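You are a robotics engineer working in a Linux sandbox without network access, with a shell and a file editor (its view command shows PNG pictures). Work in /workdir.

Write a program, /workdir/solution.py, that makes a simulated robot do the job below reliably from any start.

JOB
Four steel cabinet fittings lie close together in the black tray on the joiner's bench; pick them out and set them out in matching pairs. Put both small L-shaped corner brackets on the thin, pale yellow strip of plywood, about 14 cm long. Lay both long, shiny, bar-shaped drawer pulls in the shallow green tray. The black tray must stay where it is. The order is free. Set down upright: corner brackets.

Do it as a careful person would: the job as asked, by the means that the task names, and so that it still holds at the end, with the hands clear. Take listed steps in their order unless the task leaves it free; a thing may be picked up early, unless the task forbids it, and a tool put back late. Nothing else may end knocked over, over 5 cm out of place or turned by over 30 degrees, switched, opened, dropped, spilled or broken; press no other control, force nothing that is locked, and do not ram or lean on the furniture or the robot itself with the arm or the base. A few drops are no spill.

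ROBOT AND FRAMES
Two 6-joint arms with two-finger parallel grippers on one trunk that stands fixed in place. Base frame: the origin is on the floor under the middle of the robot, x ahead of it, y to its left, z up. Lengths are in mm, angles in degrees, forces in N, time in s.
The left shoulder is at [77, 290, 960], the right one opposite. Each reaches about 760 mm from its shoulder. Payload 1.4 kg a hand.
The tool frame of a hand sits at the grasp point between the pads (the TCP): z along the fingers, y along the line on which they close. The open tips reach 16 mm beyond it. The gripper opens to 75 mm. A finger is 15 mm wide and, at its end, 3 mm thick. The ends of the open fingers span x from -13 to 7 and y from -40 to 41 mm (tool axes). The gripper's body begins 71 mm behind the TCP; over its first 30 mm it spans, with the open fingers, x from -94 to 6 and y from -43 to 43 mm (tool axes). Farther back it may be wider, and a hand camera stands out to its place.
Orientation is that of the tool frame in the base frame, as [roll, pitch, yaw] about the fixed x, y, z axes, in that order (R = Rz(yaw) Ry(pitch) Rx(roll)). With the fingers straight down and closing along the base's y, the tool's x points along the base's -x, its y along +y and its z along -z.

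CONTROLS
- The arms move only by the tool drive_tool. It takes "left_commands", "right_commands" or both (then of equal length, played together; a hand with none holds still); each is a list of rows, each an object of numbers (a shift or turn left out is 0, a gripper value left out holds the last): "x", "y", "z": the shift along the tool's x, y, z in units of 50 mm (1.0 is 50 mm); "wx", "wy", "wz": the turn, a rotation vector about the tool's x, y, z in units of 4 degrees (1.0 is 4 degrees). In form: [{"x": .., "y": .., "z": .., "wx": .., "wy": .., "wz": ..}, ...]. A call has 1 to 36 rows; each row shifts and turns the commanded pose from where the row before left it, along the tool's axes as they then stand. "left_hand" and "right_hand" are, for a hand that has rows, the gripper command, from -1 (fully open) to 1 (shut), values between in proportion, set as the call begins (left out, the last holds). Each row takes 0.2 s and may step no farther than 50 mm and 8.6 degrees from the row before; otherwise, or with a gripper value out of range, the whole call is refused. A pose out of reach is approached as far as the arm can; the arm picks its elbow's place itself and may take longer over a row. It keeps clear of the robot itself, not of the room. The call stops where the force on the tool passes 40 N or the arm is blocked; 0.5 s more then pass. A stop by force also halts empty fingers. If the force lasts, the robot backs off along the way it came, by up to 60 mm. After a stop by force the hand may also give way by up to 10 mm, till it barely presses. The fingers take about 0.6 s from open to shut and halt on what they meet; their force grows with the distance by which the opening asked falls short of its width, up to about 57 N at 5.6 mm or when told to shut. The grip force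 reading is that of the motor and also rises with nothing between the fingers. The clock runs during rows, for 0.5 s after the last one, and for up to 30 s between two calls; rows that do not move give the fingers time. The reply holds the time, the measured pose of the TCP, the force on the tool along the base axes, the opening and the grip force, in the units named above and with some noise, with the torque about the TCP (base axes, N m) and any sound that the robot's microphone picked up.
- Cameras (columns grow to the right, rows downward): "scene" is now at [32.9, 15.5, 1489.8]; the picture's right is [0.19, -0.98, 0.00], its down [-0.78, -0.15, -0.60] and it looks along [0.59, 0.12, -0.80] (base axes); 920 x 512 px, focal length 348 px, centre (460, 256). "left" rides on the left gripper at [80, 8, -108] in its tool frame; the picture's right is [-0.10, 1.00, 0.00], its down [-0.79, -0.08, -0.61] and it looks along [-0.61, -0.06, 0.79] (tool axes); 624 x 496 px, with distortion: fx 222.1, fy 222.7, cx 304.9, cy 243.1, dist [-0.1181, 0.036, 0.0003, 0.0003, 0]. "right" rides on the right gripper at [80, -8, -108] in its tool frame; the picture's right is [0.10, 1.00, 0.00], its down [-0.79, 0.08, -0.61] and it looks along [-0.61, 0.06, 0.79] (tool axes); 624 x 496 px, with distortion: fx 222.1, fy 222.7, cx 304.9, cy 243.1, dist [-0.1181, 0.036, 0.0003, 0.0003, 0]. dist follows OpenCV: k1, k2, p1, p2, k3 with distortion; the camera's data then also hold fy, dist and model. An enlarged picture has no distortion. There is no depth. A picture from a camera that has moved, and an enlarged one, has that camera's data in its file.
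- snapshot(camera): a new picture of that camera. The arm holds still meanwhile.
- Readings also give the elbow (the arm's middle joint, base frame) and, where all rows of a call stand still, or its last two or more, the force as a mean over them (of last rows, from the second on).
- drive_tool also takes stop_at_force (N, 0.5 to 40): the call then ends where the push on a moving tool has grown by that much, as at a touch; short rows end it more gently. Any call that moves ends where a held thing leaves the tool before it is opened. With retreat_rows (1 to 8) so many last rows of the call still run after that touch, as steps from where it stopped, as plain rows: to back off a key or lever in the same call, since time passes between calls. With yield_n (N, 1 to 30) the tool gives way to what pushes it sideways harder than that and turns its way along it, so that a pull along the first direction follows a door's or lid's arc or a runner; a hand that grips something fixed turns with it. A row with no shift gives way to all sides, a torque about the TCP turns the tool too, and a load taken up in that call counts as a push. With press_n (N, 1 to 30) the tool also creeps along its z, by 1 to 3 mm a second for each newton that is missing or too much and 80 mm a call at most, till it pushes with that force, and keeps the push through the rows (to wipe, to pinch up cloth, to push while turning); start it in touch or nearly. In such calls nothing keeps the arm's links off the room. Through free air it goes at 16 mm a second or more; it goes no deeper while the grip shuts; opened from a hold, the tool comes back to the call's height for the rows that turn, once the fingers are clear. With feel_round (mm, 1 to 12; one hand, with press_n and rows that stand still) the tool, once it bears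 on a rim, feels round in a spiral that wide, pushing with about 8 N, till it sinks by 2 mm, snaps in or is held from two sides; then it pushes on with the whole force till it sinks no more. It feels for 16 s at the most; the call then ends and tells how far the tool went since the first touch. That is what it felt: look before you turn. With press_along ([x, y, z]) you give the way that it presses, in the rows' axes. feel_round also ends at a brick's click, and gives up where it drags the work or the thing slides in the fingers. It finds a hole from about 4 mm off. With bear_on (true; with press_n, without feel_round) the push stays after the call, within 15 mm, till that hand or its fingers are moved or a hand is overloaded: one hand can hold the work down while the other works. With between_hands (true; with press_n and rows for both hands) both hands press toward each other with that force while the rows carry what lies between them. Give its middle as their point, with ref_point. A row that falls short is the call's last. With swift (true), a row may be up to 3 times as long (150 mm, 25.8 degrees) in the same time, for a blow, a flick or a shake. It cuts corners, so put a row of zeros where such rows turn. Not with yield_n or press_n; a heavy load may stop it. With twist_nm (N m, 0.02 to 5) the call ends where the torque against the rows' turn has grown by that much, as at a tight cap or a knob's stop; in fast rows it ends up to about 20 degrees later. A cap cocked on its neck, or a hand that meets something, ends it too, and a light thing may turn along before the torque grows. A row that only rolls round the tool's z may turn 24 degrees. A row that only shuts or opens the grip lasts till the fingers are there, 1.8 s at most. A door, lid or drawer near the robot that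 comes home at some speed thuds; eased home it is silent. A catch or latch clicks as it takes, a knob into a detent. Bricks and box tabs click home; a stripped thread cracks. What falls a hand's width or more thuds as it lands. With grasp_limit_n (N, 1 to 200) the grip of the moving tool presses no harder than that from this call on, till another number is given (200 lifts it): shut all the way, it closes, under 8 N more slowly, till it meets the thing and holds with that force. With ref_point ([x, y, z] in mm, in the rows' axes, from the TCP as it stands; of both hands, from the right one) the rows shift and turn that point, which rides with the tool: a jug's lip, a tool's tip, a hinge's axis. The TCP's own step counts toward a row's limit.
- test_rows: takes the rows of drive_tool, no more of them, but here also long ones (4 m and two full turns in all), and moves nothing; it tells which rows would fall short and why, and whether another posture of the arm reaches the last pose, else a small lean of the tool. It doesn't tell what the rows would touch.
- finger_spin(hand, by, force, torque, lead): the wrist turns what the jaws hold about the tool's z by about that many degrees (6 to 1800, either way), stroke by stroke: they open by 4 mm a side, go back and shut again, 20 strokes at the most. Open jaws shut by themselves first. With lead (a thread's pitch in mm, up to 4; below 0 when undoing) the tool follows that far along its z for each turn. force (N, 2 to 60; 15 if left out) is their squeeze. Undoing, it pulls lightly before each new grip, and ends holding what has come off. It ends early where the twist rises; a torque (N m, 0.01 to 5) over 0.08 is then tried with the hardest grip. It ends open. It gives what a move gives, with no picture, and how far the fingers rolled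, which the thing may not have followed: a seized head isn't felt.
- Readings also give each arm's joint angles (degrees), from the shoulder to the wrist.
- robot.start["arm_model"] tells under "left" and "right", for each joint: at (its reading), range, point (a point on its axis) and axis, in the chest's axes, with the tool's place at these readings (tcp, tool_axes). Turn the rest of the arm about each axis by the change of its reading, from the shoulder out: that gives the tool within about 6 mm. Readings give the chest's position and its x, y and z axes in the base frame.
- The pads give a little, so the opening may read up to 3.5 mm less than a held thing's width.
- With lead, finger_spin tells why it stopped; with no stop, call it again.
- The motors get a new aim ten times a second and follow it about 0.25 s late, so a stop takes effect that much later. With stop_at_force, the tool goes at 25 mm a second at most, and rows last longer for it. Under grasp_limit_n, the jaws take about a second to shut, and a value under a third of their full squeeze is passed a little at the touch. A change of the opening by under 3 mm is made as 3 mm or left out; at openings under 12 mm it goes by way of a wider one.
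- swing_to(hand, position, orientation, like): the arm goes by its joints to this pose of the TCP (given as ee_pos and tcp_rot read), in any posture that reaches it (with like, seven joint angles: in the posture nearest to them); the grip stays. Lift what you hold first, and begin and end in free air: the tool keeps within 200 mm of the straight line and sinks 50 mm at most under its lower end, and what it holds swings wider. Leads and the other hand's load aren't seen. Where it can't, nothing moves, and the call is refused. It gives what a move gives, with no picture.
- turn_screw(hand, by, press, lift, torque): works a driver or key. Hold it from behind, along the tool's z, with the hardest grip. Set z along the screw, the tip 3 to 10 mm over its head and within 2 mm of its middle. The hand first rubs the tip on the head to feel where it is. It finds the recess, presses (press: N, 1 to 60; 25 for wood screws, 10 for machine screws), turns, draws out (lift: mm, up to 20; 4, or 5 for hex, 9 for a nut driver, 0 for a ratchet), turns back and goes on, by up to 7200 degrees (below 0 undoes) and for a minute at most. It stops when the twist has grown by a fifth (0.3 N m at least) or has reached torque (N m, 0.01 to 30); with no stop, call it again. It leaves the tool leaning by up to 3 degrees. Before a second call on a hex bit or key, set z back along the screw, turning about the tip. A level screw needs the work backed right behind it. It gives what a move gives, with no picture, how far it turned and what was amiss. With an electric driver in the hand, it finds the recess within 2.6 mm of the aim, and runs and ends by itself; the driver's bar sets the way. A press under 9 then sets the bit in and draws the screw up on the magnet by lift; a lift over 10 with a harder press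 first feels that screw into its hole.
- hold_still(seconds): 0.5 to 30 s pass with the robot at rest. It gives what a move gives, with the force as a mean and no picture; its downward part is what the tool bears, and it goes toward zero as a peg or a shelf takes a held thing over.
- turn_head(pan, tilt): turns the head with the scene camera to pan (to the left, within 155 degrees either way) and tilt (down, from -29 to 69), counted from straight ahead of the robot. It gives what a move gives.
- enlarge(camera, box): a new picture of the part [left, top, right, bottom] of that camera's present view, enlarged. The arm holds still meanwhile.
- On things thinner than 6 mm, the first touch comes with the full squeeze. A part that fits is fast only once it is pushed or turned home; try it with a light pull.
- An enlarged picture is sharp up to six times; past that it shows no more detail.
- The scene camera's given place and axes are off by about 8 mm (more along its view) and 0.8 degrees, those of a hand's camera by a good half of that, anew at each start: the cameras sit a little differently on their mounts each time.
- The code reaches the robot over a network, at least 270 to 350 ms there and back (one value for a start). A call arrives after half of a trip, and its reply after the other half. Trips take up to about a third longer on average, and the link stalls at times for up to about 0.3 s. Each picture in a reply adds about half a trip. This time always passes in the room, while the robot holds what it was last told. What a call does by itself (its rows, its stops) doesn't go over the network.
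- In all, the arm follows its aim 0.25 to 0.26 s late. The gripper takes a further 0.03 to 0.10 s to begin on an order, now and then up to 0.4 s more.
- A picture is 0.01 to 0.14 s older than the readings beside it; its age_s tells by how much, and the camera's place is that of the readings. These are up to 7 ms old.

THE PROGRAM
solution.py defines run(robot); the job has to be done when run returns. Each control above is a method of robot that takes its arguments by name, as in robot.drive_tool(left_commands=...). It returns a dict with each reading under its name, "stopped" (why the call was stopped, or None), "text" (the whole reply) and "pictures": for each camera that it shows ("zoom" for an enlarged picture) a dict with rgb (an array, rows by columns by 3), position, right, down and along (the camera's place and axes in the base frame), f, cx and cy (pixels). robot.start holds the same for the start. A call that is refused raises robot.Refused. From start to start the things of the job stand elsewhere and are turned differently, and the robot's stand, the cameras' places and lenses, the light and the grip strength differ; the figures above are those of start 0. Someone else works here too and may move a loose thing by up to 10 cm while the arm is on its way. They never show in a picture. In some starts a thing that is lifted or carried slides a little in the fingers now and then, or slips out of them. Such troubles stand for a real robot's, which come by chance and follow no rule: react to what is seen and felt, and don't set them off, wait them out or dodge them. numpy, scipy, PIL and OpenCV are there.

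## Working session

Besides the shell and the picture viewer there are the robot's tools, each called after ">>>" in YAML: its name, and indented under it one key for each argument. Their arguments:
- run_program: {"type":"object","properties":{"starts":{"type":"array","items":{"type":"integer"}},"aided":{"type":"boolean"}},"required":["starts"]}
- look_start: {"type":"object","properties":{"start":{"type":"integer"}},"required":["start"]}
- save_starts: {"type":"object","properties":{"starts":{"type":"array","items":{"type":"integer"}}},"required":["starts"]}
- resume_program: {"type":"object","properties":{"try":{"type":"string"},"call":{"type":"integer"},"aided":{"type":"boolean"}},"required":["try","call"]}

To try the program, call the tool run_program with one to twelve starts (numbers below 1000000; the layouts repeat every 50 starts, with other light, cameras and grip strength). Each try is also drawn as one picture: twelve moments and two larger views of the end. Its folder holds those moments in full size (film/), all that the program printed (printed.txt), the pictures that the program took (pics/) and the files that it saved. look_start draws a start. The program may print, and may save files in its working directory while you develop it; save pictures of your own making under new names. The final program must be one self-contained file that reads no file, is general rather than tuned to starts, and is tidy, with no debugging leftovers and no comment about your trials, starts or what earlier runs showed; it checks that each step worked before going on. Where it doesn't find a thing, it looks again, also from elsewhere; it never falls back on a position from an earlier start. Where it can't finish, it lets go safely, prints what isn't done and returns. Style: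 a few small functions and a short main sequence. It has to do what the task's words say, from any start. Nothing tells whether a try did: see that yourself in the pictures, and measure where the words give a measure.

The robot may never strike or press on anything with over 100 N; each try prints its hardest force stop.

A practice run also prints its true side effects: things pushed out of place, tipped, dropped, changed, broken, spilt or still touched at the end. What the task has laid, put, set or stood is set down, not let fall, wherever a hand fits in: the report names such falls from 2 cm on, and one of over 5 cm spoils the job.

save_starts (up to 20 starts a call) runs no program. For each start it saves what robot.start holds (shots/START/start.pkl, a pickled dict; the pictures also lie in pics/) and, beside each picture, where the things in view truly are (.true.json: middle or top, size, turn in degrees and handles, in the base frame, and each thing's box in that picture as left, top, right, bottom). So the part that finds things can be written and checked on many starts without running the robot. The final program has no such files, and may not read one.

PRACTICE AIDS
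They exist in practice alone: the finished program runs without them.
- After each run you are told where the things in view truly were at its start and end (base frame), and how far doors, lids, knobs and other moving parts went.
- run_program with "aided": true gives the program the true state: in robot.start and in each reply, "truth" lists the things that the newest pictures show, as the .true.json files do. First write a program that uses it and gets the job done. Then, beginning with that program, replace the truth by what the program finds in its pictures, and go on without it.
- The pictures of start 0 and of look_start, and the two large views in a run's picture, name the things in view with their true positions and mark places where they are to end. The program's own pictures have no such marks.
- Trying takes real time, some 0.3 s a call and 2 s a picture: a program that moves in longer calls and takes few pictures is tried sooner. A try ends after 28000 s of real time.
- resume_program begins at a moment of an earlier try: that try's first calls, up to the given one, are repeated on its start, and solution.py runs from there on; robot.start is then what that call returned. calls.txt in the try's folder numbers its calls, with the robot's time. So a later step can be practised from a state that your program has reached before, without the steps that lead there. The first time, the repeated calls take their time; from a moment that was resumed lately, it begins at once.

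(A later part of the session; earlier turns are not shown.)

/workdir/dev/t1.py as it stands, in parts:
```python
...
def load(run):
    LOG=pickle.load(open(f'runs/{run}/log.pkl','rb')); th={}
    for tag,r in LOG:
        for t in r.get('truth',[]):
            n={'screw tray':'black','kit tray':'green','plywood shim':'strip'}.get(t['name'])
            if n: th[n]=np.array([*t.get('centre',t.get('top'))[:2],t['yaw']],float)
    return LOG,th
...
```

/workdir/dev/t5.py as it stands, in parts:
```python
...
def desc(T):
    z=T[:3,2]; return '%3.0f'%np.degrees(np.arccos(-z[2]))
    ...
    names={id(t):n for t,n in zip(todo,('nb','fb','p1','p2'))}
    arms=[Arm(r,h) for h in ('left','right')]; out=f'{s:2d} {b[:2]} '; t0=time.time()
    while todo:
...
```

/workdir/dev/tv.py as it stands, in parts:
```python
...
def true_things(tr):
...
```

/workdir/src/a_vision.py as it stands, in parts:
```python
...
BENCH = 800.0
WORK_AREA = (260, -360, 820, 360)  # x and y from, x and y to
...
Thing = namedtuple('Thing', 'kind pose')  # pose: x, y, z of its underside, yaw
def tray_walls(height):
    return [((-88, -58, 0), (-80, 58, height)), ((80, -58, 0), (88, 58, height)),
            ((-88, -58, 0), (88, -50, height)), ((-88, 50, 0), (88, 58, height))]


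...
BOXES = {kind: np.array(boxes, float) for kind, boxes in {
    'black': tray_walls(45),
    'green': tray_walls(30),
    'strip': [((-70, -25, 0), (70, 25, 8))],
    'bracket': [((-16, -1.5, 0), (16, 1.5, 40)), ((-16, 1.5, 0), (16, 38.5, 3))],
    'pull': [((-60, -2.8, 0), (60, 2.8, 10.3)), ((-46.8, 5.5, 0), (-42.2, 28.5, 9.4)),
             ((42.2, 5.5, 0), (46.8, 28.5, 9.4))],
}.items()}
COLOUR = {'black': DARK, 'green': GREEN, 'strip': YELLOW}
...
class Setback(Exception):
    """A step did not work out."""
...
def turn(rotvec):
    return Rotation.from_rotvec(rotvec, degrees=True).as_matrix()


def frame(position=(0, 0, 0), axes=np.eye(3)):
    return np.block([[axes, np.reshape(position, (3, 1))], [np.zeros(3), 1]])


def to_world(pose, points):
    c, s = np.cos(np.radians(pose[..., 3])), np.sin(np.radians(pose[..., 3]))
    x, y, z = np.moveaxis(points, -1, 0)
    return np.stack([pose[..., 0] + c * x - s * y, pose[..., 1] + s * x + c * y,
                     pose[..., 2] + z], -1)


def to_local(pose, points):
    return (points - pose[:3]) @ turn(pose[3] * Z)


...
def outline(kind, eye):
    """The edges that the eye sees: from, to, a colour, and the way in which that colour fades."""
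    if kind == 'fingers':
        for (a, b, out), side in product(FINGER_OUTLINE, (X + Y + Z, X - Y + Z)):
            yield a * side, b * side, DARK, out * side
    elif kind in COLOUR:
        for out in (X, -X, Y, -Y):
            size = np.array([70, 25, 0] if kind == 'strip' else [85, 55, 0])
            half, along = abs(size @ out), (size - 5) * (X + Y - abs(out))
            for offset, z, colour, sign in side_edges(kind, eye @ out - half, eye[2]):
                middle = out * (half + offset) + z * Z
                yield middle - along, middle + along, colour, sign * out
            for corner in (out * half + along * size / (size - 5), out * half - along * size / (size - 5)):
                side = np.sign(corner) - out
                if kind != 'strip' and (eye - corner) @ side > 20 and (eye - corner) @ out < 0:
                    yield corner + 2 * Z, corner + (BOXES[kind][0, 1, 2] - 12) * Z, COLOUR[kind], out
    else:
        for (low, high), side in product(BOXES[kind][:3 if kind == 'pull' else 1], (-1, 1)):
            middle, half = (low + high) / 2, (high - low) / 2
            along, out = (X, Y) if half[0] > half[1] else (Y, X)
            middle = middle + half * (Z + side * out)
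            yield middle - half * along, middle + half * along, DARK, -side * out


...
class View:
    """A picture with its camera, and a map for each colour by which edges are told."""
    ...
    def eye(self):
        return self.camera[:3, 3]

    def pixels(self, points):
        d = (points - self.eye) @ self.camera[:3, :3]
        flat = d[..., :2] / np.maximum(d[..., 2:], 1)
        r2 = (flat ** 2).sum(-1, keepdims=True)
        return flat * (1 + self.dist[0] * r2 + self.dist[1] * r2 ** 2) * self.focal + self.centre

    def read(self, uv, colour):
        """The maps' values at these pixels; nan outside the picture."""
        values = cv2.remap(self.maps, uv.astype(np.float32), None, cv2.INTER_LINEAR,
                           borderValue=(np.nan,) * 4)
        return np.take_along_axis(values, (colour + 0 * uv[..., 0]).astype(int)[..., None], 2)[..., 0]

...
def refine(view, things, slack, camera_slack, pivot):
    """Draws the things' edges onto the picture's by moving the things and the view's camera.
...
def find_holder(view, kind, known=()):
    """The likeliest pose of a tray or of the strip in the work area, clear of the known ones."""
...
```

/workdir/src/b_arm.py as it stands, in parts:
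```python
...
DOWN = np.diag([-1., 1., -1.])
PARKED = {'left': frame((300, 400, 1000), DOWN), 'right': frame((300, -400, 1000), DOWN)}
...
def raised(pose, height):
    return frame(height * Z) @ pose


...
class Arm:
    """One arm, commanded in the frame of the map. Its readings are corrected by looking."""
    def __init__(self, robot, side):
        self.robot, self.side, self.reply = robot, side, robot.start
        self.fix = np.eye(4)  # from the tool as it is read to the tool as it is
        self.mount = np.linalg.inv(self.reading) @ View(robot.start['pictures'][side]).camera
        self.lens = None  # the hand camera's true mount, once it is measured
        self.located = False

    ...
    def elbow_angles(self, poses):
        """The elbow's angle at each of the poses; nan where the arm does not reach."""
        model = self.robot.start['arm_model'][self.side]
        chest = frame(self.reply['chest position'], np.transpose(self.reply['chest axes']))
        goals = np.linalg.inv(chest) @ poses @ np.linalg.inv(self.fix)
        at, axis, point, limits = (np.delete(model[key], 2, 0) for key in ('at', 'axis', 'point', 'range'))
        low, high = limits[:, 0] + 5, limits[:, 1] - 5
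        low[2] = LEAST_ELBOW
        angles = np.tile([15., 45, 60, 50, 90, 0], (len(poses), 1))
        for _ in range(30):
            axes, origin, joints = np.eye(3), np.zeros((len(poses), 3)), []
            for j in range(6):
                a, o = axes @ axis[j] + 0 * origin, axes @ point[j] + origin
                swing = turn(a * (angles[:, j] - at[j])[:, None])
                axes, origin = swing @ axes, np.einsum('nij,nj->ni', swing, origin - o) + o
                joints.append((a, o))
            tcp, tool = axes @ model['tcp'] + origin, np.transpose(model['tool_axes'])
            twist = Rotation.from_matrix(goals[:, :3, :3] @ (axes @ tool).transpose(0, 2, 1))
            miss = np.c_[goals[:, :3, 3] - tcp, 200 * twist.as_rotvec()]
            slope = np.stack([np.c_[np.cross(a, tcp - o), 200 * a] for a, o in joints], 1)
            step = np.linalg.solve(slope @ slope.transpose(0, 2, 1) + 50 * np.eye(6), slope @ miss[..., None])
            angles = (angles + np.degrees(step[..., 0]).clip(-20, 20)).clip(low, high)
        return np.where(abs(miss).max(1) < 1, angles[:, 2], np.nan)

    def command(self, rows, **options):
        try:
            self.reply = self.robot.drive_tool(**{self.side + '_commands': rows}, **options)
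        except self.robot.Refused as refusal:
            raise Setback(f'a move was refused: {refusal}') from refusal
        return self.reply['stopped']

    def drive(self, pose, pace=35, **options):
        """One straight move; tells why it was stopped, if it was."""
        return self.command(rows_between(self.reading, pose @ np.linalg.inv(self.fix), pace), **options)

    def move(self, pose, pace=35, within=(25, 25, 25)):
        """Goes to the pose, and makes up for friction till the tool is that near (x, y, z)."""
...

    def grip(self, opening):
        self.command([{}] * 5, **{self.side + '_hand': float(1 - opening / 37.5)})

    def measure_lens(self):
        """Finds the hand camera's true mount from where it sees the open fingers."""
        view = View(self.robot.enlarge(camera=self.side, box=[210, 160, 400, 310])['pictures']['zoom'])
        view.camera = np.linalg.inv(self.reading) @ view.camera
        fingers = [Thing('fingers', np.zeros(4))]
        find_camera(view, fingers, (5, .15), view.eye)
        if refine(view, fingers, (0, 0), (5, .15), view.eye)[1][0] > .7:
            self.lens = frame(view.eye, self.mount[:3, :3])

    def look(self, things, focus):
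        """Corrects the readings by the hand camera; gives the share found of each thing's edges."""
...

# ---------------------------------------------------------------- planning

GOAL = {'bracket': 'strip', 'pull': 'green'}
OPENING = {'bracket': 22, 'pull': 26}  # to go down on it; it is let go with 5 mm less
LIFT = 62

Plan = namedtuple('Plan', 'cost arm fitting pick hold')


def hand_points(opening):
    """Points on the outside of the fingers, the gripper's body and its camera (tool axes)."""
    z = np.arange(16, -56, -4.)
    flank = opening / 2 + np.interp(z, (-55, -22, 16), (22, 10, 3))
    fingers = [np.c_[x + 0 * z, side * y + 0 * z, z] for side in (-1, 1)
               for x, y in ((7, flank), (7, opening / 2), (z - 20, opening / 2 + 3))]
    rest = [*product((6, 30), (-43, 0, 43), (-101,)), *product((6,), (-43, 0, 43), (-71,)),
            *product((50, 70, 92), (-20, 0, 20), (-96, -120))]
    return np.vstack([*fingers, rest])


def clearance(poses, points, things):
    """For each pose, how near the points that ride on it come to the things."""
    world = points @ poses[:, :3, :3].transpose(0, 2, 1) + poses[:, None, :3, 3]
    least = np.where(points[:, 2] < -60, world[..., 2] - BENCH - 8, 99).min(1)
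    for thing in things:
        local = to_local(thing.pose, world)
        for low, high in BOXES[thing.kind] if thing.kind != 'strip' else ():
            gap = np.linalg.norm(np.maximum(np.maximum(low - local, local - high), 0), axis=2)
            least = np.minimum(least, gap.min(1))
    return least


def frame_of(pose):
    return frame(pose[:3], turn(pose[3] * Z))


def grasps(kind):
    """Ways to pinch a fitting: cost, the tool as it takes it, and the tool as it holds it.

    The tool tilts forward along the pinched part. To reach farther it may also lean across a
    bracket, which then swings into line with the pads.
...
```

```bash
cd /workdir; python3 - <<'E'
import re
s=open('src/a_vision.py').read()
s=s.replace("""    return [((-88, -58, 0), (-80, 58, height)), ((80, -58, 0), (88, 58, height)),
            ((-88, -58, 0), (88, -50, height)), ((-88, 50, 0), (88, 58, height))]""","""    return [((-88, -58, 0), (-81, 58, height)), ((81, -58, 0), (88, 58, height)),
            ((-88, -58, 0), (88, -51, height)), ((-88, 51, 0), (88, 58, height))]""")
open('src/a_vision.py','w').write(s)
s=open('src/b_arm.py').read()
s=s.replace("view.camera = np.linalg.inv(self.reading) @ view.camera\n        fingers","view.camera = self.mount\n        fingers")
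i=s.index("# ---------------------------------------------------------------- planning")
s=s[:i]+'''# ---------------------------------------------------------------- planning

GOAL = {'bracket': 'strip', 'pull': 'green'}
THICKNESS = {'bracket': 3, 'pull': 11}
CARRY_HEIGHT = BENCH + 62  # of the lowest point of fingers and load; clears the black tray

Grasp = namedtuple('Grasp', 'cost pick hold opening')


def hand_points(opening):
    """Points on the outside of the fingers, the gripper's body and its camera (tool axes)."""
    z = np.arange(16, -56, -4.)
    flank = opening / 2 + np.interp(z, (-55, -22, -8, 16), (22, 11, 6.3, 2.7))
    fingers = [np.c_[x + 0 * z, side * y + 0 * z, z] for side in (-1, 1)
               for x, y in ((7, flank), (7, opening / 2), (z - 20, opening / 2 + 3))]
    rest = [*product((6, 30), (-43, 0, 43), (-101,)), *product((6,), (-43, 0, 43), (-71,)),
            *product((50, 70, 92), (-20, 0, 20), (-96, -120))]
    return np.vstack([*fingers, rest])


def clearance(poses, points, things):
    """For each pose, how near the points that ride on it come to the things."""
    world = points @ poses[:, :3, :3].transpose(0, 2, 1) + poses[:, None, :3, 3]
    least = np.where(points[:, 2] < -60, world[..., 2] - BENCH - 8, 99).min(1)
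    for thing in things:
        local = to_local(thing.pose, world)
        for low, high in BOXES[thing.kind] if thing.kind != 'strip' else ():
            gap = np.linalg.norm(np.maximum(np.maximum(low - local, local - high), 0), axis=2)
            least = np.minimum(least, gap.min(1))
    return least


def frame_of(pose):
    return frame(pose[:3], turn(pose[3] * Z))


def pinches(kind):
    """Ways to pinch a fitting: cost, the tool as it takes it, and the tool as it holds it.

    The tool tilts forward along the pinched part. To reach farther it may also lean across a
    bracket, which then swings into line with the pads.
    """
    bracket = kind == 'bracket'
    tilts, leans, shifts = ((range(15, 41, 5), range(-20, 21, 4), (3,)) if bracket
                            else (range(10, 47, 4), (0,), (0, -10)))
    for flip, tilt, lean, shift in product((0, 180), tilts, leans, shifts):
        low_corner = frame((shift - 4, 0, 21 if bracket else .5), turn(-tilt * Y) @ DOWN)
        hold = frame(axes=turn(flip * Z)) @ low_corner @ frame((-7, 0, -16))
        swing = frame(33 * Z, turn(lean * X)) @ frame(-33 * Z)
        yield abs(tilt - 27) / 8 + abs(lean) / 4 + abs(shift) / 12, swing @ hold, hold


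def resting_places(kind, things):
    """Free poses for a fitting on its holder, each with a cost."""
    holder = next(thing for thing in things if thing.kind == GOAL[kind])
    if kind == 'bracket':
        spots = [(1.5 * (yaw % 180 == 0), (x, 0, 8) - 18.5 * turn(yaw * Z) @ Y, yaw)
                 for x, yaw in product((-33, 33), range(0, 360, 90))]
    else:
        spots = [(abs(x) / 6, turn(yaw * Z) @ (x, y, 4), yaw)
                 for x, y, yaw in product((-10, 0, 10), (-33, 13), (0, 180))]
    corners = np.array([p for box in BOXES[kind] for p in product(*np.linspace(*box, 4).T)])
    others = [thing for thing in things if thing.kind in GOAL]
    for cost, point, yaw in spots:
        pose = np.r_[to_world(holder.pose, point), holder.pose[3] + yaw]
        if clearance(frame_of(pose)[None], corners, others)[0] > 4:
            yield cost, pose


def stretch(arm, poses):
    """What it costs the arm to reach each pose and the air above it; inf where it cannot."""
    elbow = np.minimum(arm.elbow_angles(poses), arm.elbow_angles(raised(poses, 60)))
    return np.nan_to_num(np.maximum(45 - elbow, 0) / 6, nan=np.inf)


def squeeze(room):
    """What it costs to have so little room to spare; inf where there is none."""
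    return np.where(room > .5, np.maximum(10 - room, 0) ** 2 / 10, np.inf)


def best_places(arm, kind, holds, things):
    """For each hold, the cost of the best place to set the fitting down, and the tool's pose there."""
    places = list(resting_places(kind, things))
    if not places:
        raise Setback(f'no room is left for a {kind}')
    poses = np.array([frame_of(pose) @ holds for _, pose in places])
    flat, hand = poses.reshape(-1, 4, 4), hand_points(THICKNESS[kind] + 10)
    costs = (stretch(arm, flat) + squeeze(clearance(flat, hand, things))).reshape(len(places), -1)
    costs += [[cost] for cost, _ in places]
    return costs.min(0), poses[costs.argmin(0), range(len(holds))]


def best_grasp(arm, fitting, things):
    """The arm's best way to take the fitting so that it can also set it down."""
    others = [thing for thing in things if thing is not fitting]
    costs, picks, holds = map(np.array, zip(*pinches(fitting.kind)))
    picks, gaps = frame_of(fitting.pose) @ picks, np.arange(5, 13)
    openings = THICKNESS[fitting.kind] + 2 * gaps
    room = np.minimum(gaps, np.transpose([clearance(picks, hand_points(o), others) for o in openings]))
    costs = costs + stretch(arm, picks) + squeeze(room.max(1))
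    if np.isfinite(costs).any():
        unique, index = np.unique(holds, axis=0, return_inverse=True)
        costs += best_places(arm, fitting.kind, unique, others)[0][index.ravel()]
    best = costs.argmin()
    return Grasp(costs[best], picks[best], holds[best], openings[room[best].argmax()])
'''
open('src/b_arm.py','w').write(s)
s=open('dev/t5.py').read()
i=s.index("        p=min(")
s=s[:i]+'''        p,arm,fit=min(((best_grasp(a,f,th+todo),a,f) for a in arms for f in todo),key=lambda p:p[0].cost)
        if not np.isfinite(p.cost): out+=' STUCK'; break
        todo=[t for t in todo if t is not fit]
        c,P=best_places(arm,fit.kind,p.hold[None],th+todo); W=P[0]@np.linalg.inv(p.hold)
        lean=np.degrees(np.arcsin(abs(p.pick[2,1])))
        out+='|%s%s c%2.0f t%s l%2.0f o%d r%1.0f/%2.0f e%3.0f/%3.0f'%(arm.side[0],names[id(fit)],p.cost,desc(p.hold),lean,p.opening,min(9,clearance(p.pick[None],hand_points(p.opening),th+todo)[0]),clearance(P,hand_points(THICKNESS[fit.kind]+10),th+todo)[0],arm.elbow_angles(raised(p.pick[None],60))[0],arm.elbow_angles(raised(P,60))[0])
        th=th+[Thing(fit.kind,np.r_[W[:3,3],np.degrees(np.arctan2(W[1,0],W[0,0]))])]
    print(out,'%.0fs'%(time.time()-t0))
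'''
s=s.replace("f'{s:2d} {b[:2]} '","'%2d %d %3d'%(s,b[0],b[1])")
open('dev/t5.py','w').write(s)
E
export OMP_NUM_THREADS=1 OPENBLAS_NUM_THREADS=1; (python3 dev/t5.py 0 > /tmp/a.txt 2>&1 & python3 dev/t5.py 1 > /tmp/b.txt 2>&1; wait); cat /tmp/a.txt /tmp/b.txt | sort -k2,3n -s | awk 'NR%2==0 || /STUCK/'
```

```text
10 490  40|rfb c 3 t 25 l 0 o19 r7/87 e 38/ 94|lp1 c 1 t 26 l 0 o29 r8/18 e 72/ 78|rnb c 3 t 25 l 0 o15 r5/26 e 69/ 75|lp2 c11 t 18 l 0 o21 r5/ 1 e 64/ 55 5s
20 490  90|rnb c 3 t 25 l 0 o15 r5/87 e 54/ 68|lp1 c 3 t 38 l 0 o29 r7/17 e103/118|rfb c 6 t 30 l 4 o13 r4/49 e 40/ 45|lp2 c11 t 18 l 0 o21 r5/ 1 e 75/ 83 6s
28 490  40|rfb c 2 t 25 l 0 o19 r7/87 e 38/ 94|lp1 c 1 t 26 l 0 o29 r8/18 e 72/ 95|rnb c 3 t 25 l 0 o15 r5/26 e 69/ 71|lp2 c11 t 18 l 0 o21 r5/ 1 e 65/ 77 5s
44 490  90|rnb c 3 t 25 l 0 o15 r5/87 e 54/ 97|lp1 c 3 t 38 l 0 o29 r7/17 e103/109|rfb c 5 t 25 l 8 o15 r6/26 e 40/ 90|lp2 c11 t 18 l 0 o21 r5/ 1 e 75/ 70 6s
19 490  90|lfb c 2 t 35 l 0 o19 r8/64 e 68/ 91|lp1 c 1 t 26 l 0 o29 r8/18 e 84/ 99|rnb c 3 t 25 l 0 o15 r5/49 e 54/106|lp2 c11 t 18 l 0 o21 r5/ 1 e 75/ 83 6s
35 490  40|rfb c 3 t 25 l 0 o19 r7/87 e 38/ 91|lp1 c 1 t 26 l 0 o29 r8/18 e 72/ 95|rnb c 3 t 25 l 0 o15 r5/26 e 69/ 87|lp2 c11 t 18 l 0 o21 r5/ 1 e 64/ 77 6s
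39 490  90|lfb c 2 t 35 l 0 o19 r8/30 e 68/112|lp1 c 1 t 26 l 0 o29 r8/18 e 84/120|rnb c 3 t 25 l 0 o15 r5/15 e 54/ 86|lp2 c11 t 18 l 0 o21 r5/ 1 e 75/107 6s
 6 540  90|lp2 c 3 t 22 l 0 o21 r5/19 e 63/ 89|lfb c 3 t 40 l 0 o23 r9/52 e 47/ 62|rnb c 5 t 30 l 4 o13 r4/18 e 47/ 87|lp1 c 9 t 18 l 0 o33 r9/ 1 e 46/ 80 5s
14 540  40|rnb c 3 t 25 l 0 o15 r5/87 e 45/ 81|lp1 c 3 t 38 l 0 o29 r7/17 e 79/101|rfb c 6 t 20 l16 o19 r7/26 e 43/ 47|lp2 c13 t 18 l 0 o21 r5/ 1 e 43/ 60 5s
18 540  40|rnb c 3 t 25 l 0 o15 r5/87 e 45/ 52|lp1 c 3 t 38 l 0 o29 r7/17 e 79/101|rfb c 6 t 20 l16 o19 r7/50 e 43/ 59|lp2 c13 t 18 l 0 o21 r5/ 1 e 43/ 60 6s
26 540  40|lp2 c 3 t 22 l 0 o21 r5/19 e 49/ 54|rnb c 7 t 35 l 0 o13 r3/45 e 62/ 36 STUCK 5s
32 540 -10|rnb c 3 t 25 l 0 o15 r5/87 e 60/104|lp1 c 3 t 38 l 0 o29 r7/17 e 65/ 95|rfb c 4 t 25 l 8 o15 r6/49 e 46/109 STUCK 5s
38 540 -10|rnb c 3 t 25 l 0 o15 r5/57 e 60/108|lp1 c 3 t 38 l 0 o29 r7/17 e 65/110|lfb c 4 t 40 l 8 o23 r9/14 e 45/ 56 STUCK 6s
42 540 -10|rnb c 3 t 25 l 0 o15 r5/87 e 59/ 61|lp1 c 3 t 38 l 0 o29 r7/17 e 65/ 95|rfb c 4 t 25 l 8 o15 r6/28 e 45/ 66 STUCK 5s
48 540  40|rnb c 3 t 25 l 0 o15 r5/87 e 46/ 83|lp1 c 3 t 38 l 0 o29 r7/17 e 79/ 98|lfb c 4 t 40 l 4 o23 r9/37 e 48/ 68|lp2 c13 t 18 l 0 o21 r5/ 1 e 44/ 55 5s
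 1 540 -10|rnb c 3 t 25 l 0 o15 r5/80 e 60/ 73|lp1 c 3 t 38 l 0 o29 r7/17 e 65/ 96|rfb c 6 t 25 l 8 o15 r6/33 e 46/ 74 STUCK 5s
 3 540  40|lfb c 3 t 40 l 4 o23 r9/15 e 48/ 62|lp1 c 1 t 26 l 0 o29 r8/18 e 51/ 93|rnb c 3 t 25 l 0 o15 r5/49 e 45/ 93|lp2 c13 t 18 l 0 o21 r5/ 1 e 43/ 77 6s
 7 540  40|rnb c 3 t 25 l 0 o15 r5/87 e 45/ 68|lp1 c 3 t 38 l 0 o29 r7/17 e 79/101|rfb c 8 t 25 l12 o15 r6/48 e 40/ 41|lp2 c13 t 18 l 0 o21 r5/ 1 e 43/ 60 5s
15 540 -10|rnb c 3 t 25 l 0 o15 r5/66 e 60/ 79|lp1 c 3 t 38 l 0 o29 r7/17 e 65/ 95|rfb c 4 t 25 l 8 o15 r6/26 e 46/ 86 STUCK 6s
25 540  40|rnb c 3 t 25 l 0 o15 r5/87 e 45/ 66|lp1 c 3 t 38 l 0 o29 r7/17 e 79/101|rfb c 8 t 25 l12 o15 r6/33 e 40/ 53|lp2 c13 t 18 l 0 o21 r5/ 1 e 43/ 60 6s
33 540  90|lp2 c 3 t 22 l 0 o21 r5/19 e 62/ 76|rnb c 6 t 30 l 4 o13 r4/75 e 47/ 64|rfb c15 t 35 l12 o13 r1/30 e 41/ 42|lp1 c 9 t 18 l 0 o33 r9/ 1 e 46/ 63 5s
41 540  40|rnb c 3 t 25 l 0 o15 r5/70 e 45/ 44|lp1 c 3 t 38 l 0 o29 r7/17 e 79/ 82|rfb c11 t 30 l 8 o13 r4/29 e 37/ 38 STUCK 6s
49 540  40|lp2 c 3 t 22 l 0 o21 r5/19 e 49/ 71|rnb c 3 t 30 l 0 o13 r5/75 e 54/ 50|rfb c14 t 40 l 0 o13 r1/26 e 29/ 30|lp1 c12 t 18 l 0 o33 r9/ 1 e 29/ 60 6s
 0 590  40|lp2 c 5 t 30 l 0 o21 r4/18 e 42/ 66|rnb c 7 t 30 l 8 o13 r4/75 e 45/ 61|rfb c13 t 30 l20 o13 r2/49 e 39/ 77 STUCK 6s
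34 590  90|lp2 c 3 t 26 l 0 o21 r5/18 e 45/ 62|lnb c 4 t 35 l 0 o13 r5/32 e 47/ 66|lfb c 6 t 40 l12 o23 r9/44 e 46/ 64 STUCK 5s
36 590 -10|rnb c 5 t 30 l 4 o13 r4/75 e 48/ 72|lp1 c 4 t 46 l 0 o27 r7/13 e 62/ 47|rfb c10 t 25 l20 o13 r4/48 e 49/ 56 STUCK 6s
11 590  40|lp2 c 5 t 30 l 0 o21 r4/18 e 42/ 66|rnb c 7 t 30 l 8 o13 r4/75 e 45/ 86|rfb c13 t 30 l20 o13 r2/49 e 39/ 94 STUCK 5s
17 590  90|lp2 c 3 t 26 l 0 o21 r5/18 e 45/ 62|rnb c11 t 30 l12 o13 r2/75 e 36/ 61 STUCK 4s
21 590  40|lp2 c 5 t 30 l 0 o21 r4/18 e 42/ 66|rnb c 7 t 30 l 8 o13 r4/75 e 45/ 70|rfb c13 t 30 l20 o13 r2/49 e 40/ 77 STUCK 5s
31 590  90|lp2 c 3 t 26 l 0 o21 r5/18 e 45/ 62|lnb c 4 t 35 l 0 o13 r5/64 e 47/ 60|lfb c 5 t 40 l12 o23 r9/49 e 46/ 62 STUCK 4s
43 590  40|lp2 c 5 t 30 l 0 o21 r4/18 e 42/ 66|rnb c 7 t 30 l 8 o13 r4/75 e 45/ 76|rfb c15 t 30 l20 o13 r2/48 e 39/ 86 STUCK 5s
45 590  90|lp2 c 3 t 26 l 0 o21 r5/18 e 45/ 83|lnb c 5 t 35 l 0 o13 r5/64 e 47/ 58|lfb c 8 t 40 l12 o23 r9/26 e 46/ 33 STUCK 4s
47 590  90|lnb c 4 t 35 l 0 o13 r5/64 e 47/ 61|lp1 c 3 t 38 l 0 o29 r7/17 e 74/ 63|lfb c 5 t 40 l12 o23 r9/49 e 46/ 50 STUCK 4s
```

```bash
cd /workdir; python3 - <<'E'
s=open('src/a_vision.py').read()
s=s.replace("""    'pull': [((-60, -2.8, 0), (60, 2.8, 10.3)), ((-46.8, 5.5, 0), (-42.2, 28.5, 9.4)),
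             ((42.2, 5.5, 0), (46.8, 28.5, 9.4))],""","""    'pull': [((-60, -5.5, 0), (60, 5.5, 10.3)), ((-49, 5.5, 0), (-40, 28.5, 9.4)),
             ((40, 5.5, 0), (49, 28.5, 9.4))],""")
s=s.replace("middle = middle + half * (Z + side * out)","middle = middle + half * (Z + side * out * (.5 if kind == 'pull' else 1))")
open('src/a_vision.py','w').write(s)
s=open('src/b_arm.py').read()
s=s.replace("product((-10, 0, 10), (-33, 13), (0, 180))","product((-10, 0, 10), (-27, 15), (0, 180))")
s=s.replace("""    picks, gaps = frame_of(fitting.pose) @ picks, np.arange(5, 13)
    openings = THICKNESS[fitting.kind] + 2 * gaps
    room = np.minimum(gaps, np.transpose([clearance(picks, hand_points(o), others) for o in openings]))
""","""    picks, openings = frame_of(fitting.pose) @ picks, THICKNESS[fitting.kind] + np.arange(10, 29, 2)
    room = np.transpose([clearance(picks, hand_points(opening), things) for opening in openings])
""")
s=s.replace("((range(15, 41, 5), range(-20, 21, 4), (3,))","((range(15, 46, 5), range(-24, 25, 4), (3,))")
open('src/b_arm.py','w').write(s)
s=open('dev/t5.py').read()
s=s.replace("todo=[t for t in todo if t is not fit]","rr=min(9,clearance(p.pick[None],hand_points(p.opening),th+todo)[0]); todo=[t for t in todo if t is not fit]").replace("min(9,clearance(p.pick[None],hand_points(p.opening),th+todo)[0]),clear","rr,clear")
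open('dev/t5.py','w').write(s)
E
export OMP_NUM_THREADS=1 OPENBLAS_NUM_THREADS=1; (python3 dev/t5.py 0 > /tmp/a.txt 2>&1 & python3 dev/t5.py 1 > /tmp/b.txt 2>&1; wait); cat /tmp/a.txt /tmp/b.txt | sort -k2,3n -s | awk 'NR%4==0 || /STUCK/ || /c1[0-9]/'
```

```text
20 490  90|lfb c 2 t 45 l 0 o27 r9/40 e 77/ 47|lp1 c 1 t 26 l 0 o29 r8/17 e 83/ 99|rnb c 3 t 25 l 0 o15 r5/15 e 54/ 68|lp2 c 5 t 22 l 0 o21 r5/ 6 e 82/ 90 6s
44 490  90|rnb c 3 t 25 l 0 o15 r5/87 e 54/ 97|lp1 c 3 t 38 l 0 o29 r7/15 e103/109|lfb c 4 t 45 l 0 o27 r9/39 e 77/ 48|lp2 c 5 t 22 l 0 o21 r5/ 6 e 82/ 78 6s
35 490  40|rfb c 3 t 25 l 0 o19 r7/87 e 38/ 91|lp1 c 1 t 26 l 0 o29 r8/17 e 72/ 96|rnb c 3 t 25 l 0 o15 r5/26 e 69/ 87|lp2 c 5 t 22 l 0 o21 r5/ 6 e 72/ 85 6s
 6 540  90|lp2 c 3 t 22 l 0 o21 r5/17 e 63/ 89|lfb c 3 t 40 l 0 o23 r9/52 e 47/ 62|lp1 c 2 t 26 l 0 o29 r8/ 6 e 66/ 94|rnb c 5 t 30 l 0 o13 r5/18 e 35/ 87 6s
18 540  40|rnb c 3 t 25 l 0 o15 r5/87 e 45/ 52|lp1 c 3 t 38 l 0 o29 r7/15 e 79/101|lfb c 4 t 45 l 0 o27 r9/22 e 45/ 52|lp2 c 5 t 22 l 0 o21 r5/ 6 e 49/ 66 6s
26 540  40|lp2 c 3 t 22 l 0 o21 r5/17 e 49/ 55|rnb c 7 t 35 l 0 o13 r3/45 e 62/ 36|lp1 c 6 t 38 l 0 o29 r7/ 4 e 79/ 87 STUCK 6s
38 540 -10|rnb c 3 t 25 l 0 o15 r5/57 e 60/108|lp1 c 3 t 38 l 0 o29 r7/15 e 65/110|lfb c 4 t 45 l 4 o29 r9/14 e 44/ 60|lp2 c 6 t 26 l 0 o21 r5/ 6 e 42/ 85 6s
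48 540  40|rnb c 3 t 25 l 0 o15 r5/87 e 46/ 83|lp1 c 3 t 38 l 0 o29 r7/15 e 79/ 98|lfb c 4 t 45 l 0 o27 r9/33 e 45/ 78|lp2 c 5 t 22 l 0 o21 r5/ 6 e 50/ 61 5s
 7 540  40|rnb c 3 t 25 l 0 o15 r5/87 e 45/ 68|lp1 c 3 t 38 l 0 o29 r7/15 e 79/101|lp2 c 5 t 22 l 0 o21 r5/ 6 e 49/ 66|rfb c 9 t 25 l12 o21 r5/48 e 40/ 41 6s
25 540  40|rnb c 3 t 25 l 0 o15 r5/87 e 45/ 66|lp1 c 3 t 38 l 0 o29 r7/15 e 79/101|lp2 c 5 t 22 l 0 o21 r5/ 6 e 49/ 66|lfb c 5 t 45 l 0 o27 r9/14 e 45/ 29 6s
33 540  90|lp2 c 3 t 22 l 0 o21 r5/17 e 62/ 76|rnb c 6 t 30 l 0 o13 r5/75 e 35/ 64|lp1 c 6 t 38 l 0 o29 r7/ 4 e 90/102|rfb c15 t 35 l12 o13 r1/30 e 41/ 42 6s
41 540  40|rnb c 3 t 25 l 0 o15 r5/70 e 45/ 44|lp1 c 3 t 38 l 0 o29 r7/15 e 79/ 82|lp2 c 6 t 26 l 0 o21 r5/ 6 e 60/ 41|rfb c11 t 30 l 8 o15 r4/29 e 37/ 38 6s
49 540  40|lp2 c 3 t 22 l 0 o21 r5/17 e 49/ 71|rnb c 3 t 30 l 0 o13 r5/75 e 54/ 50|lp1 c 6 t 38 l 0 o29 r7/ 4 e 79/ 97|rfb c14 t 40 l 0 o13 r1/26 e 29/ 30 6s
 0 590  40|lp2 c 5 t 30 l 0 o21 r4/16 e 42/ 67|rnb c 7 t 30 l 8 o13 r3/75 e 45/ 61|lp1 c 6 t 38 l 0 o29 r7/ 4 e 61/ 81|rfb c12 t 20 l24 o27 r5/50 e 32/ 57 7s
36 590 -10|rnb c 5 t 30 l 0 o13 r5/75 e 34/ 72|lp1 c 4 t 46 l 0 o27 r7/13 e 62/ 48|rfb c11 t 25 l16 o21 r5/48 e 34/ 56|lp2 c18 t 46 l 0 o21 r1/ 3 e 70/ 36 6s
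11 590  40|lp2 c 5 t 30 l 0 o21 r4/16 e 42/ 67|rnb c 7 t 30 l 8 o13 r3/75 e 45/ 86|lp1 c 6 t 38 l 0 o29 r7/ 4 e 61/ 81|lfb c 9 t 45 l12 o31 r9/39 e 42/ 36 6s
17 590  90|lp2 c 3 t 26 l 0 o21 r5/17 e 45/ 62|lfb c 7 t 45 l12 o31 r9/40 e 51/ 49|lp1 c 3 t 30 l 0 o27 r7/ 5 e 51/ 68|rnb c13 t 35 l12 o13 r1/18 e 48/ 43 5s
21 590  40|lp2 c 5 t 30 l 0 o21 r4/16 e 42/ 67|rnb c 7 t 30 l 8 o13 r3/75 e 45/ 70|lp1 c 6 t 38 l 0 o29 r7/ 4 e 61/ 81|rfb c12 t 20 l24 o27 r5/50 e 32/ 54 6s
43 590  40|lp2 c 5 t 30 l 0 o21 r4/16 e 42/ 67|lfb c 6 t 45 l12 o31 r9/40 e 42/ 43|lp1 c 5 t 34 l 0 o25 r7/ 5 e 46/ 70|rnb c 9 t 30 l 8 o13 r3/48 e 45/ 86 6s
```

```bash
cd /workdir; cat > dev/lay.py <<'E'
from tv import *
import json,glob
def layout(s):
    tr=[]
    for f in glob.glob(f'shots/{s}/pics/*.true.json'):
        j=json.load(open(f)); tr+=j if isinstance(j,list) else next(v for v in j.values() if isinstance(v,list))
    T={t.kind:t for t in true_things(tr)}
    if 'black' not in T:
        x=sorted({tuple(t.pose) for t in true_things(tr) if t.kind=='bracket'})[0]; T['black']=Thing('black',np.array([x[0]+62.5,x[1]+33,800,0]))
    return T
if __name__=='__main__':
    for s in map(int,sys.argv[1:]):
        T=layout(s); print(s,{k:T[k].pose[[0,1,3]].round().tolist() for k in COLOUR})
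E
python3 dev/lay.py 26 33 41 49 17 36 0 21 7 25
```

```text
26 {'black': [540.0, 40.0, 0.0], 'green': [576.0, 176.0, 179.0], 'strip': [616.0, -86.0, 168.0]}
33 {'black': [540.0, 90.0, 0.0], 'green': [540.0, 220.0, 0.0], 'strip': [589.0, -101.0, 48.0]}
41 {'black': [540.0, 40.0, 0.0], 'green': [603.0, 181.0, -178.0], 'strip': [568.0, -116.0, -110.0]}
49 {'black': [540.0, 40.0, 0.0], 'green': [540.0, 170.0, 0.0], 'strip': [609.0, -134.0, 154.0]}
17 {'black': [590.0, 90.0, 0.0], 'green': [590.0, 220.0, 0.0], 'strip': [582.0, -107.0, -29.0]}
36 {'black': [590.0, -10.0, 0.0], 'green': [696.0, 119.0, 178.0], 'strip': [547.0, -231.0, 178.0]}
0 {'black': [590.0, 40.0, 0.0], 'green': [590.0, 170.0, 0.0], 'strip': [570.0, -186.0, 133.0]}
21 {'black': [590.0, 40.0, 0.0], 'green': [590.0, 170.0, 0.0], 'strip': [565.0, -191.0, 116.0]}
7 {'black': [540.0, 40.0, 0.0], 'green': [540.0, 170.0, 0.0], 'strip': [546.0, -150.0, -3.0]}
25 {'black': [540.0, 40.0, 0.0], 'green': [540.0, 170.0, 0.0], 'strip': [539.0, -142.0, -111.0]}
```

```bash
cd /workdir; python3 - <<'E'
s=open('src/b_arm.py').read()
a=s.index("    bracket = kind == 'bracket'\n"); b=s.index("def resting_places")
s=s[:a]+'''    tilts, leans, spots = {'bracket': (range(15, 46, 5), range(-24, 25, 4), ((0, 21), (5, 21), (5, 26))),
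                           'pull': (range(10, 47, 4), (0,), ((-3, .5), (-12, .5), (-21, .5)))}[kind]
    for flip, tilt, lean, (rank, (along, height)) in product((0, 180), tilts, leans, enumerate(spots)):
        low_corner = frame((along, 0, height), turn(-tilt * Y) @ DOWN)
        hold = frame(axes=turn(flip * Z)) @ low_corner @ frame((-7, 0, -16))
        swing = frame(33 * Z, turn(lean * X)) @ frame(-33 * Z)
        yield abs(tilt - 27) / 8 + abs(lean) / 4 + rank, swing @ hold, hold


'''+s[b:]
s=s.replace("elbow = np.minimum(arm.elbow_angles(poses), arm.elbow_angles(raised(poses, 60)))","elbow = arm.elbow_angles(raised(poses, 60))")
s=s.replace("for _ in range(30):\n            axes","for _ in range(20):\n            axes")
s=s.replace("""        spots = [(1.5 * (yaw % 180 == 0), (x, 0, 8) - 18.5 * turn(yaw * Z) @ Y, yaw)
                 for x, yaw in product((-33, 33), range(0, 360, 90))]""","""        spots = [(1.5 * (yaw % 180 == 0) + abs(abs(x) - 33) / 4,
                  (x, 0, 8) - 18.5 * turn(yaw * Z) @ Y, yaw)
                 for x, yaw in product((-45, -33, -15, 15, 33, 45), range(0, 360, 90))]""")
open('src/b_arm.py','w').write(s)
E
export OMP_NUM_THREADS=1 OPENBLAS_NUM_THREADS=1; (python3 dev/t5.py 0 > /tmp/a.txt 2>&1 & python3 dev/t5.py 1 > /tmp/b.txt 2>&1; wait); cat /tmp/a.txt /tmp/b.txt | sort -k2,3n -s | awk 'NR%10==0 || /STUCK/ || /c1[0-9]/ || /c [89]/'
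```

```text
19 490  90|lfb c 2 t 40 l 0 o21 r9/52 e 73/ 99|lp1 c 0 t 26 l 0 o29 r9/17 e 83/ 99|rnb c 3 t 25 l 0 o15 r5/49 e 54/106|lp2 c 5 t 22 l 0 o21 r5/ 6 e 81/ 90 8s
18 540  40|rnb c 3 t 25 l 0 o15 r5/87 e 45/ 52|lp1 c 3 t 30 l 0 o29 r8/16 e 68/ 92|lfb c 4 t 45 l 0 o25 r9/21 e 45/ 51|lp2 c 5 t 22 l 0 o21 r5/ 6 e 49/ 65 9s
26 540  40|lp2 c 3 t 22 l 0 o21 r5/17 e 49/ 54|rnb c 6 t 40 l 0 o13 r5/41 e 67/ 46|lp1 c 5 t 30 l 0 o29 r8/ 5 e 68/ 75|rfb c15 t 45 l 0 o15 r6/10 e 38/ 35 9s
 3 540  40|lfb c 2 t 45 l 0 o25 r9/40 e 45/ 89|lp1 c 0 t 26 l 0 o29 r9/17 e 51/ 93|rnb c 3 t 25 l 0 o15 r5/26 e 45/ 71|lp2 c 5 t 22 l 0 o21 r5/ 6 e 49/ 81 9s
33 540  90|lp2 c 3 t 22 l 0 o21 r5/17 e 62/ 75|rnb c 6 t 35 l 0 o13 r5/64 e 46/ 72|lp1 c 5 t 30 l 0 o29 r8/ 5 e 79/ 92|rfb c10 t 40 l 8 o19 r6/34 e 36/ 53 8s
49 540  40|rnb c 3 t 30 l 0 o13 r5/75 e 54/ 49|lp1 c 3 t 30 l 0 o29 r8/16 e 68/ 92|lp2 c 5 t 22 l 0 o21 r5/ 6 e 49/ 65|rfb c10 t 45 l 8 o15 r4/29 e 59/ 42 6s
 0 590  40|lp2 c 5 t 30 l 0 o21 r4/16 e 41/ 66|rnb c 7 t 45 l 0 o15 r5/45 e 47/ 84|lp1 c 5 t 30 l 0 o29 r8/ 5 e 44/ 68|rfb c 9 t 25 l24 o29 r7/49 e 41/ 65 12s
36 590 -10|rnb c 5 t 30 l 0 o13 r5/75 e 34/ 72|lp1 c 4 t 46 l 0 o27 r7/13 e 61/ 46|rfb c 8 t 25 l20 o31 r8/54 e 47/ 52|lp2 c18 t 46 l 0 o21 r1/ 3 e 73/ 42 6s
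11 590  40|lp2 c 5 t 30 l 0 o21 r4/16 e 42/ 66|rnb c 7 t 45 l 0 o15 r5/45 e 47/105|lp1 c 5 t 30 l 0 o29 r8/ 5 e 44/ 68|lfb c 9 t 45 l12 o31 r9/38 e 42/ 35 11s
17 590  90|lp2 c 3 t 26 l 0 o21 r5/17 e 44/ 62|lfb c 7 t 45 l12 o31 r9/40 e 51/ 49|lp1 c 3 t 30 l 0 o29 r8/ 5 e 50/ 67|rnb c 9 t 45 l 4 o13 r4/18 e 43/ 62 10s
21 590  40|lp2 c 5 t 30 l 0 o21 r4/16 e 41/ 66|rnb c 7 t 45 l 0 o15 r5/45 e 47/ 94|lp1 c 5 t 30 l 0 o29 r8/ 5 e 44/ 68|rfb c 9 t 25 l24 o29 r7/49 e 41/ 64 10s
43 590  40|lp2 c 5 t 30 l 0 o21 r4/16 e 41/ 66|lfb c 6 t 45 l12 o31 r9/40 e 42/ 42|lp1 c 4 t 34 l 0 o27 r8/ 5 e 45/ 69|rnb c 8 t 45 l 0 o15 r5/39 e 47/106 7s
47 590  90|lnb c 4 t 35 l 0 o13 r5/64 e 47/ 61|lp1 c 3 t 30 l 0 o29 r8/16 e 60/ 45|lfb c 5 t 40 l12 o25 r8/49 e 46/ 50|lp2 c 9 t 34 l 0 o21 r4/ 5 e 70/ 45 5s
```

```bash
cd /workdir; cat > src/c_main.py <<'E'
from b_arm import *  # DEV


# ---------------------------------------------------------------- survey

def head_view(robot, overview, area):
    """An enlarged picture of an area of the bench, through the overview's camera."""
    corners = overview.pixels(np.array(list(product(area[::2], area[1::2], (BENCH, BENCH + 45)))))
    box = np.r_[corners.min(0).clip(0), np.minimum(corners.max(0), overview.rgb.shape[1::-1])]
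    view = View(robot.enlarge(camera='scene', box=box.astype(int).tolist())['pictures']['zoom'])
    view.camera = overview.camera
    return view


def survey(robot, arms):
    """Parks the arms and maps the holders and the fittings."""
    for arm in arms:
        arm.park()
    overview = View(robot.snapshot(camera='scene')['pictures']['scene'])
    wide, things = head_view(robot, overview, WORK_AREA), []
    for kind in ('green', 'black', 'strip'):
        things, shares = refine(wide, things + [find_holder(wide, kind, things)], (30, 5), (14, .8), wide.eye)
        if shares[-1] < .5:
            raise Setback(f'the {kind} holder is not in sight')
    overview.camera, fittings = wide.camera, []
    for i, holder in enumerate(things):
        x, y = holder.pose[:2]
        close = head_view(robot, overview, (x - 95, y - 95, x + 95, y + 95))
        things[i] = refine(close, things, (2, 1), (4, .2), close.eye)[0][i]
        fittings += find_fittings(close, things[i], things)
    return things + fittings


def holder_of(fitting, things):
    """The kind of holder that the fitting's middle lies on, if any."""
    middle = to_world(fitting.pose, BOXES[fitting.kind].mean((0, 1)))
    for thing in things:
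        if thing.kind in COLOUR and (abs(to_local(thing.pose, middle)) < BOXES[thing.kind].max((0, 1)))[:2].all():
            return thing.kind


# ---------------------------------------------------------------- steps

def above(pose, load, height):
    """The pose raised till the lowest of these points of the tool is at that height."""
    return raised(pose, height - (load @ pose[2, :3] + pose[2, 3]).min())


def check_sight(arm, things, focus, kind):
    shares = arm.look(things, focus)
    if shares[[thing.kind for thing in things].index(kind)] < .4:
        raise Setback(f'the {kind} holder is not where it was')


def pick_up(arm, fitting, things):
    """Takes the fitting and lifts it clear; gives the tool's pose in the fitting's frame."""
    tips, holder = hand_points(0)[:1], holder_of(fitting, things)
    grasp = best_grasp(arm, fitting, things)
    arm.move(above(grasp.pick, tips, CARRY_HEIGHT + 80) @ frame(-60 * Z))
    if arm.lens is None:
        arm.measure_lens()
    arm.grip(grasp.opening)
    arm.move(above(grasp.pick, tips, CARRY_HEIGHT + 10) @ frame(-20 * Z), within=(5, 5, 8))
    check_sight(arm, things, fitting.pose, holder)
    grasp = best_grasp(arm, fitting, things)
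    arm.grip(grasp.opening)
    for height in (CARRY_HEIGHT + 3, CARRY_HEIGHT - 8):
        arm.move(above(grasp.pick, tips, height), 15, within=(2, 2, 4))
        check_sight(arm, things, fitting.pose, holder)
    arm.move(above(grasp.pick, tips, CARRY_HEIGHT - 10), 10, within=(1.2, 1.2, 4))
    arm.lower(grasp.pick)
    note('down', arm, grasp.pick)  # DEV
    arm.grip(0)
    note('shut', arm, grasp.pick)  # DEV
    hold = grasp.hold
    arm.lift(CARRY_HEIGHT - fitting.pose[2])
    note('lifted', arm, grasp.pick)  # DEV
    return hold


def set_down(arm, kind, hold, things):
    cost, (pose,) = best_places(arm, kind, hold[None], things)
    rest = pose @ np.linalg.inv(hold)
    arm.move(raised(pose, CARRY_HEIGHT + 5 - rest[2, 3]), 25, within=(5, 5, 8))
    check_sight(arm, things, rest[:3, 3], GOAL[kind])
    cost, (pose,) = best_places(arm, kind, hold[None], things)
    rest = pose @ np.linalg.inv(hold)
    arm.move(raised(pose, 38), 15, within=(2, 2, 4))
    check_sight(arm, things, rest[:3, 3], GOAL[kind])
    arm.move(raised(pose, 33), 10, within=(1.5, 1.5, 4))
    arm.lower(raised(pose, -1))
    note('placed', arm, pose)  # DEV
    arm.grip(THICKNESS[kind] + 11)
    note('opened', arm, pose)  # DEV
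    arm.lift(CARRY_HEIGHT - rest[2, 3])


def run(robot):
    arms = [Arm(robot, side) for side in PARKED]
    robot.turn_head(pan=0, tilt=54)
    for _ in range(7):
        try:
            things = survey(robot, arms)
            todo = [t for t in things if t.kind in GOAL and holder_of(t, things) != GOAL[t.kind]]
            if not todo:
                return
            arm, fitting = min(product(arms, todo), key=lambda job: best_grasp(*job, things).cost)
            print(arm.side, fitting.kind, fitting.pose.round())  # DEV
            hold = pick_up(arm, fitting, things)
            set_down(arm, fitting.kind, hold, [t for t in things if t is not fitting])
        except Setback as setback:
            print(setback)
            return
E
python3 - <<'E'
s=open('/workdir/src/b_arm.py').read()
s=s.replace("""    def grip(self, opening):""","""    def lower(self, pose):
        \"\"\"Goes straight down to the pose, or till it meets something.\"\"\"
        for _ in range(5):
            left = self.pose[2, 3] - pose[2, 3]
            if left < 1.5 or self.drive(raised(pose, left / 2 if left > 20 else 0), 5, stop_at_force=10):
                break
        return self.pose[2, 3] - pose[2, 3]

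    def lift(self, height):
        start = self.pose
        self.move(raised(start, height / 2), 10)
        self.move(raised(start, height), 10, within=(25, 25, 5))

    def park(self):
        \"\"\"Rises and moves out of the head camera's way.\"\"\"
        if abs(self.reading - PARKED[self.side])[:3, 3].max() > 30:
            self.fix, self.located = np.eye(4), False
            if self.pose[2, 3] < BENCH + 150:
                self.move(raised(self.pose, 40) @ frame(-50 * Z))
            self.move(PARKED[self.side])

    def grip(self, opening):""")
s=s.replace("self.command([{}] * 5, **{self.side + '_hand': float(1 - opening / 37.5)})","self.command([{}] * 5, **{self.side + '_hand': float(1 - opening / 37.5)})")
open('/workdir/src/b_arm.py','w').write(s)
E
cat > dev/shim.py <<'E'
# ---- dev shim
import pickle, traceback, time as _time
LOG = []
TRUTH = {}
NAMES = {'screw tray': 'black', 'kit tray': 'green', 'plywood shim': 'strip', 'corner bracket': 'bracket', 'steel drawer pull': 'pull'}
def _true_things(tr):
    out = []
    for t in tr:
        k = NAMES.get(t['name'])
        if not k: continue
        c = np.array(t.get('centre', t.get('top')), float); yaw = t['yaw']
        if k in COLOUR:
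            if not any(o.kind == k for o in out): out.append(Thing(k, np.array([c[0], c[1], 800, yaw])))
        elif k == 'pull': out.append(Thing(k, np.r_[c + turn(yaw * Z) @ [0, -11.5, -5], yaw]))
        else: out.append(Thing(k, np.r_[c + turn(yaw * Z) @ [-18.5, 0, -20], yaw - 90]))
    return out
class Spy:
    def __init__(s, robot):
        s.robot, s.start, s.Refused, s.n = robot, robot.start, robot.Refused, 0
        s.keep('start', {}, robot.start)
    def keep(s, name, kw, r):
        q = dict(r); q['pictures'] = {k: {a: b for a, b in p.items() if a != 'rgb'} for k, p in r.get('pictures', {}).items()}
        LOG.append(dict(call=name, kw=kw, r=q, n=s.n)); s.n += 1
        if r.get('truth') and q['pictures']:
            TRUTH['now'] = _true_things(r['truth'])
            TRUTH.update({t.kind: t for t in TRUTH['now'] if t.kind in COLOUR})
            if name == 'snapshot' and kw['camera'] == 'scene': TRUTH['scene'] = TRUTH['now']
    def __getattr__(s, name):
        def call(**kw):
            r = getattr(s.robot, name)(**kw); s.keep(name, kw, r); return r
        return call
def note(tag, arm, pose, snap=True):
    e = arm.pose - pose
    LOG.append(dict(call='note', tag=tag, side=arm.side, pose=arm.pose, goal=pose, fix=arm.fix, lens=arm.lens))
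    if VERBOSE: print(' ', tag, e[:3, 3].round(1), 'w', arm.opening, 'F', arm.reply[arm.side + '_contact_force'], 'e', arm.reply[arm.side + '_joint angles'][3], arm.reply['stopped'] or '')
    if SNAPS and snap: arm.robot.snapshot(camera=arm.side)
_look = Arm.look
def _spy_look(self, things, focus):
    before = self.pose; sh = _look(self, things, focus)
    LOG.append(dict(call='look', side=self.side, things=[tuple(t) for t in things], focus=focus, before=before, after=self.pose, fix=self.fix, lens=self.lens, shares=sh))
    if VERBOSE > 1: print('  look', (self.pose - before)[:3, 3].round(1), sh.round(2))
    return sh
Arm.look = _spy_look
_survey = survey
def survey(*a):
    th = _survey(*a); LOG.append(dict(call='survey', things=[tuple(t) for t in th])); return th
if USE_TRUTH:
    def find_fittings(view, holder, things):
        LOG.append(dict(call='close', camera=view.camera, holder=tuple(holder), things=[tuple(t) for t in things]))
        true = [TRUTH[k] for k in COLOUR if k in TRUTH]
        if 'black' not in TRUTH:
            x = sorted(tuple(t.pose) for t in TRUTH['scene'] if t.kind == 'bracket')[0]
            TRUTH['black'] = Thing('black', np.array([x[0] + 62.5, x[1] + 33, 800, 0])); true.append(TRUTH['black'])
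        h, out = TRUTH[holder.kind].pose, []
        dyaw = (holder.pose[3] - h[3] + 90) % 180 - 90
        for t in TRUTH['scene']:
            if t.kind in GOAL and (holder_of(t, true) or 'black') == holder.kind:
                out.append(Thing(t.kind, np.r_[holder.pose[:3] + turn(dyaw * Z) @ (t.pose[:3] - h[:3]), t.pose[3] + dyaw]))
        return out
_run = run
def run(robot):
    t0 = _time.process_time()
    try: _run(Spy(robot))
    except Exception: print(traceback.format_exc()[-900:])
    finally:
        pickle.dump(LOG, open('log.pkl', 'wb')); print('cpu %.0f s' % (_time.process_time() - t0))
E
cat > dev/build.py <<'E'
import sys,glob
opts=dict(VERBOSE=1,SNAPS=0,USE_TRUTH=0); opts.update({a.split('=')[0]:int(a.split('=')[1]) for a in sys.argv[1:] if '=' in a})
final='final' in sys.argv
out=''
for f in sorted(glob.glob('/workdir/src/*.py')):
    L=[l for l in open(f) if not (l.rstrip().endswith('# DEV') and (final or l.startswith('from ')))]
    out+=('\n\n' if out else '')+''.join(L).strip('\n')+'\n'
if not final: out+='\n'+''.join(f'{k} = {v}\n' for k,v in opts.items())+open('/workdir/dev/shim.py').read()
open('/workdir/solution.py','w').write(out); compile(out,'solution.py','exec'); print(out.count('\n'),'lines')
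E
python3 dev/build.py VERBOSE=2 SNAPS=1 USE_TRUTH=1
```

```text
744 lines
```

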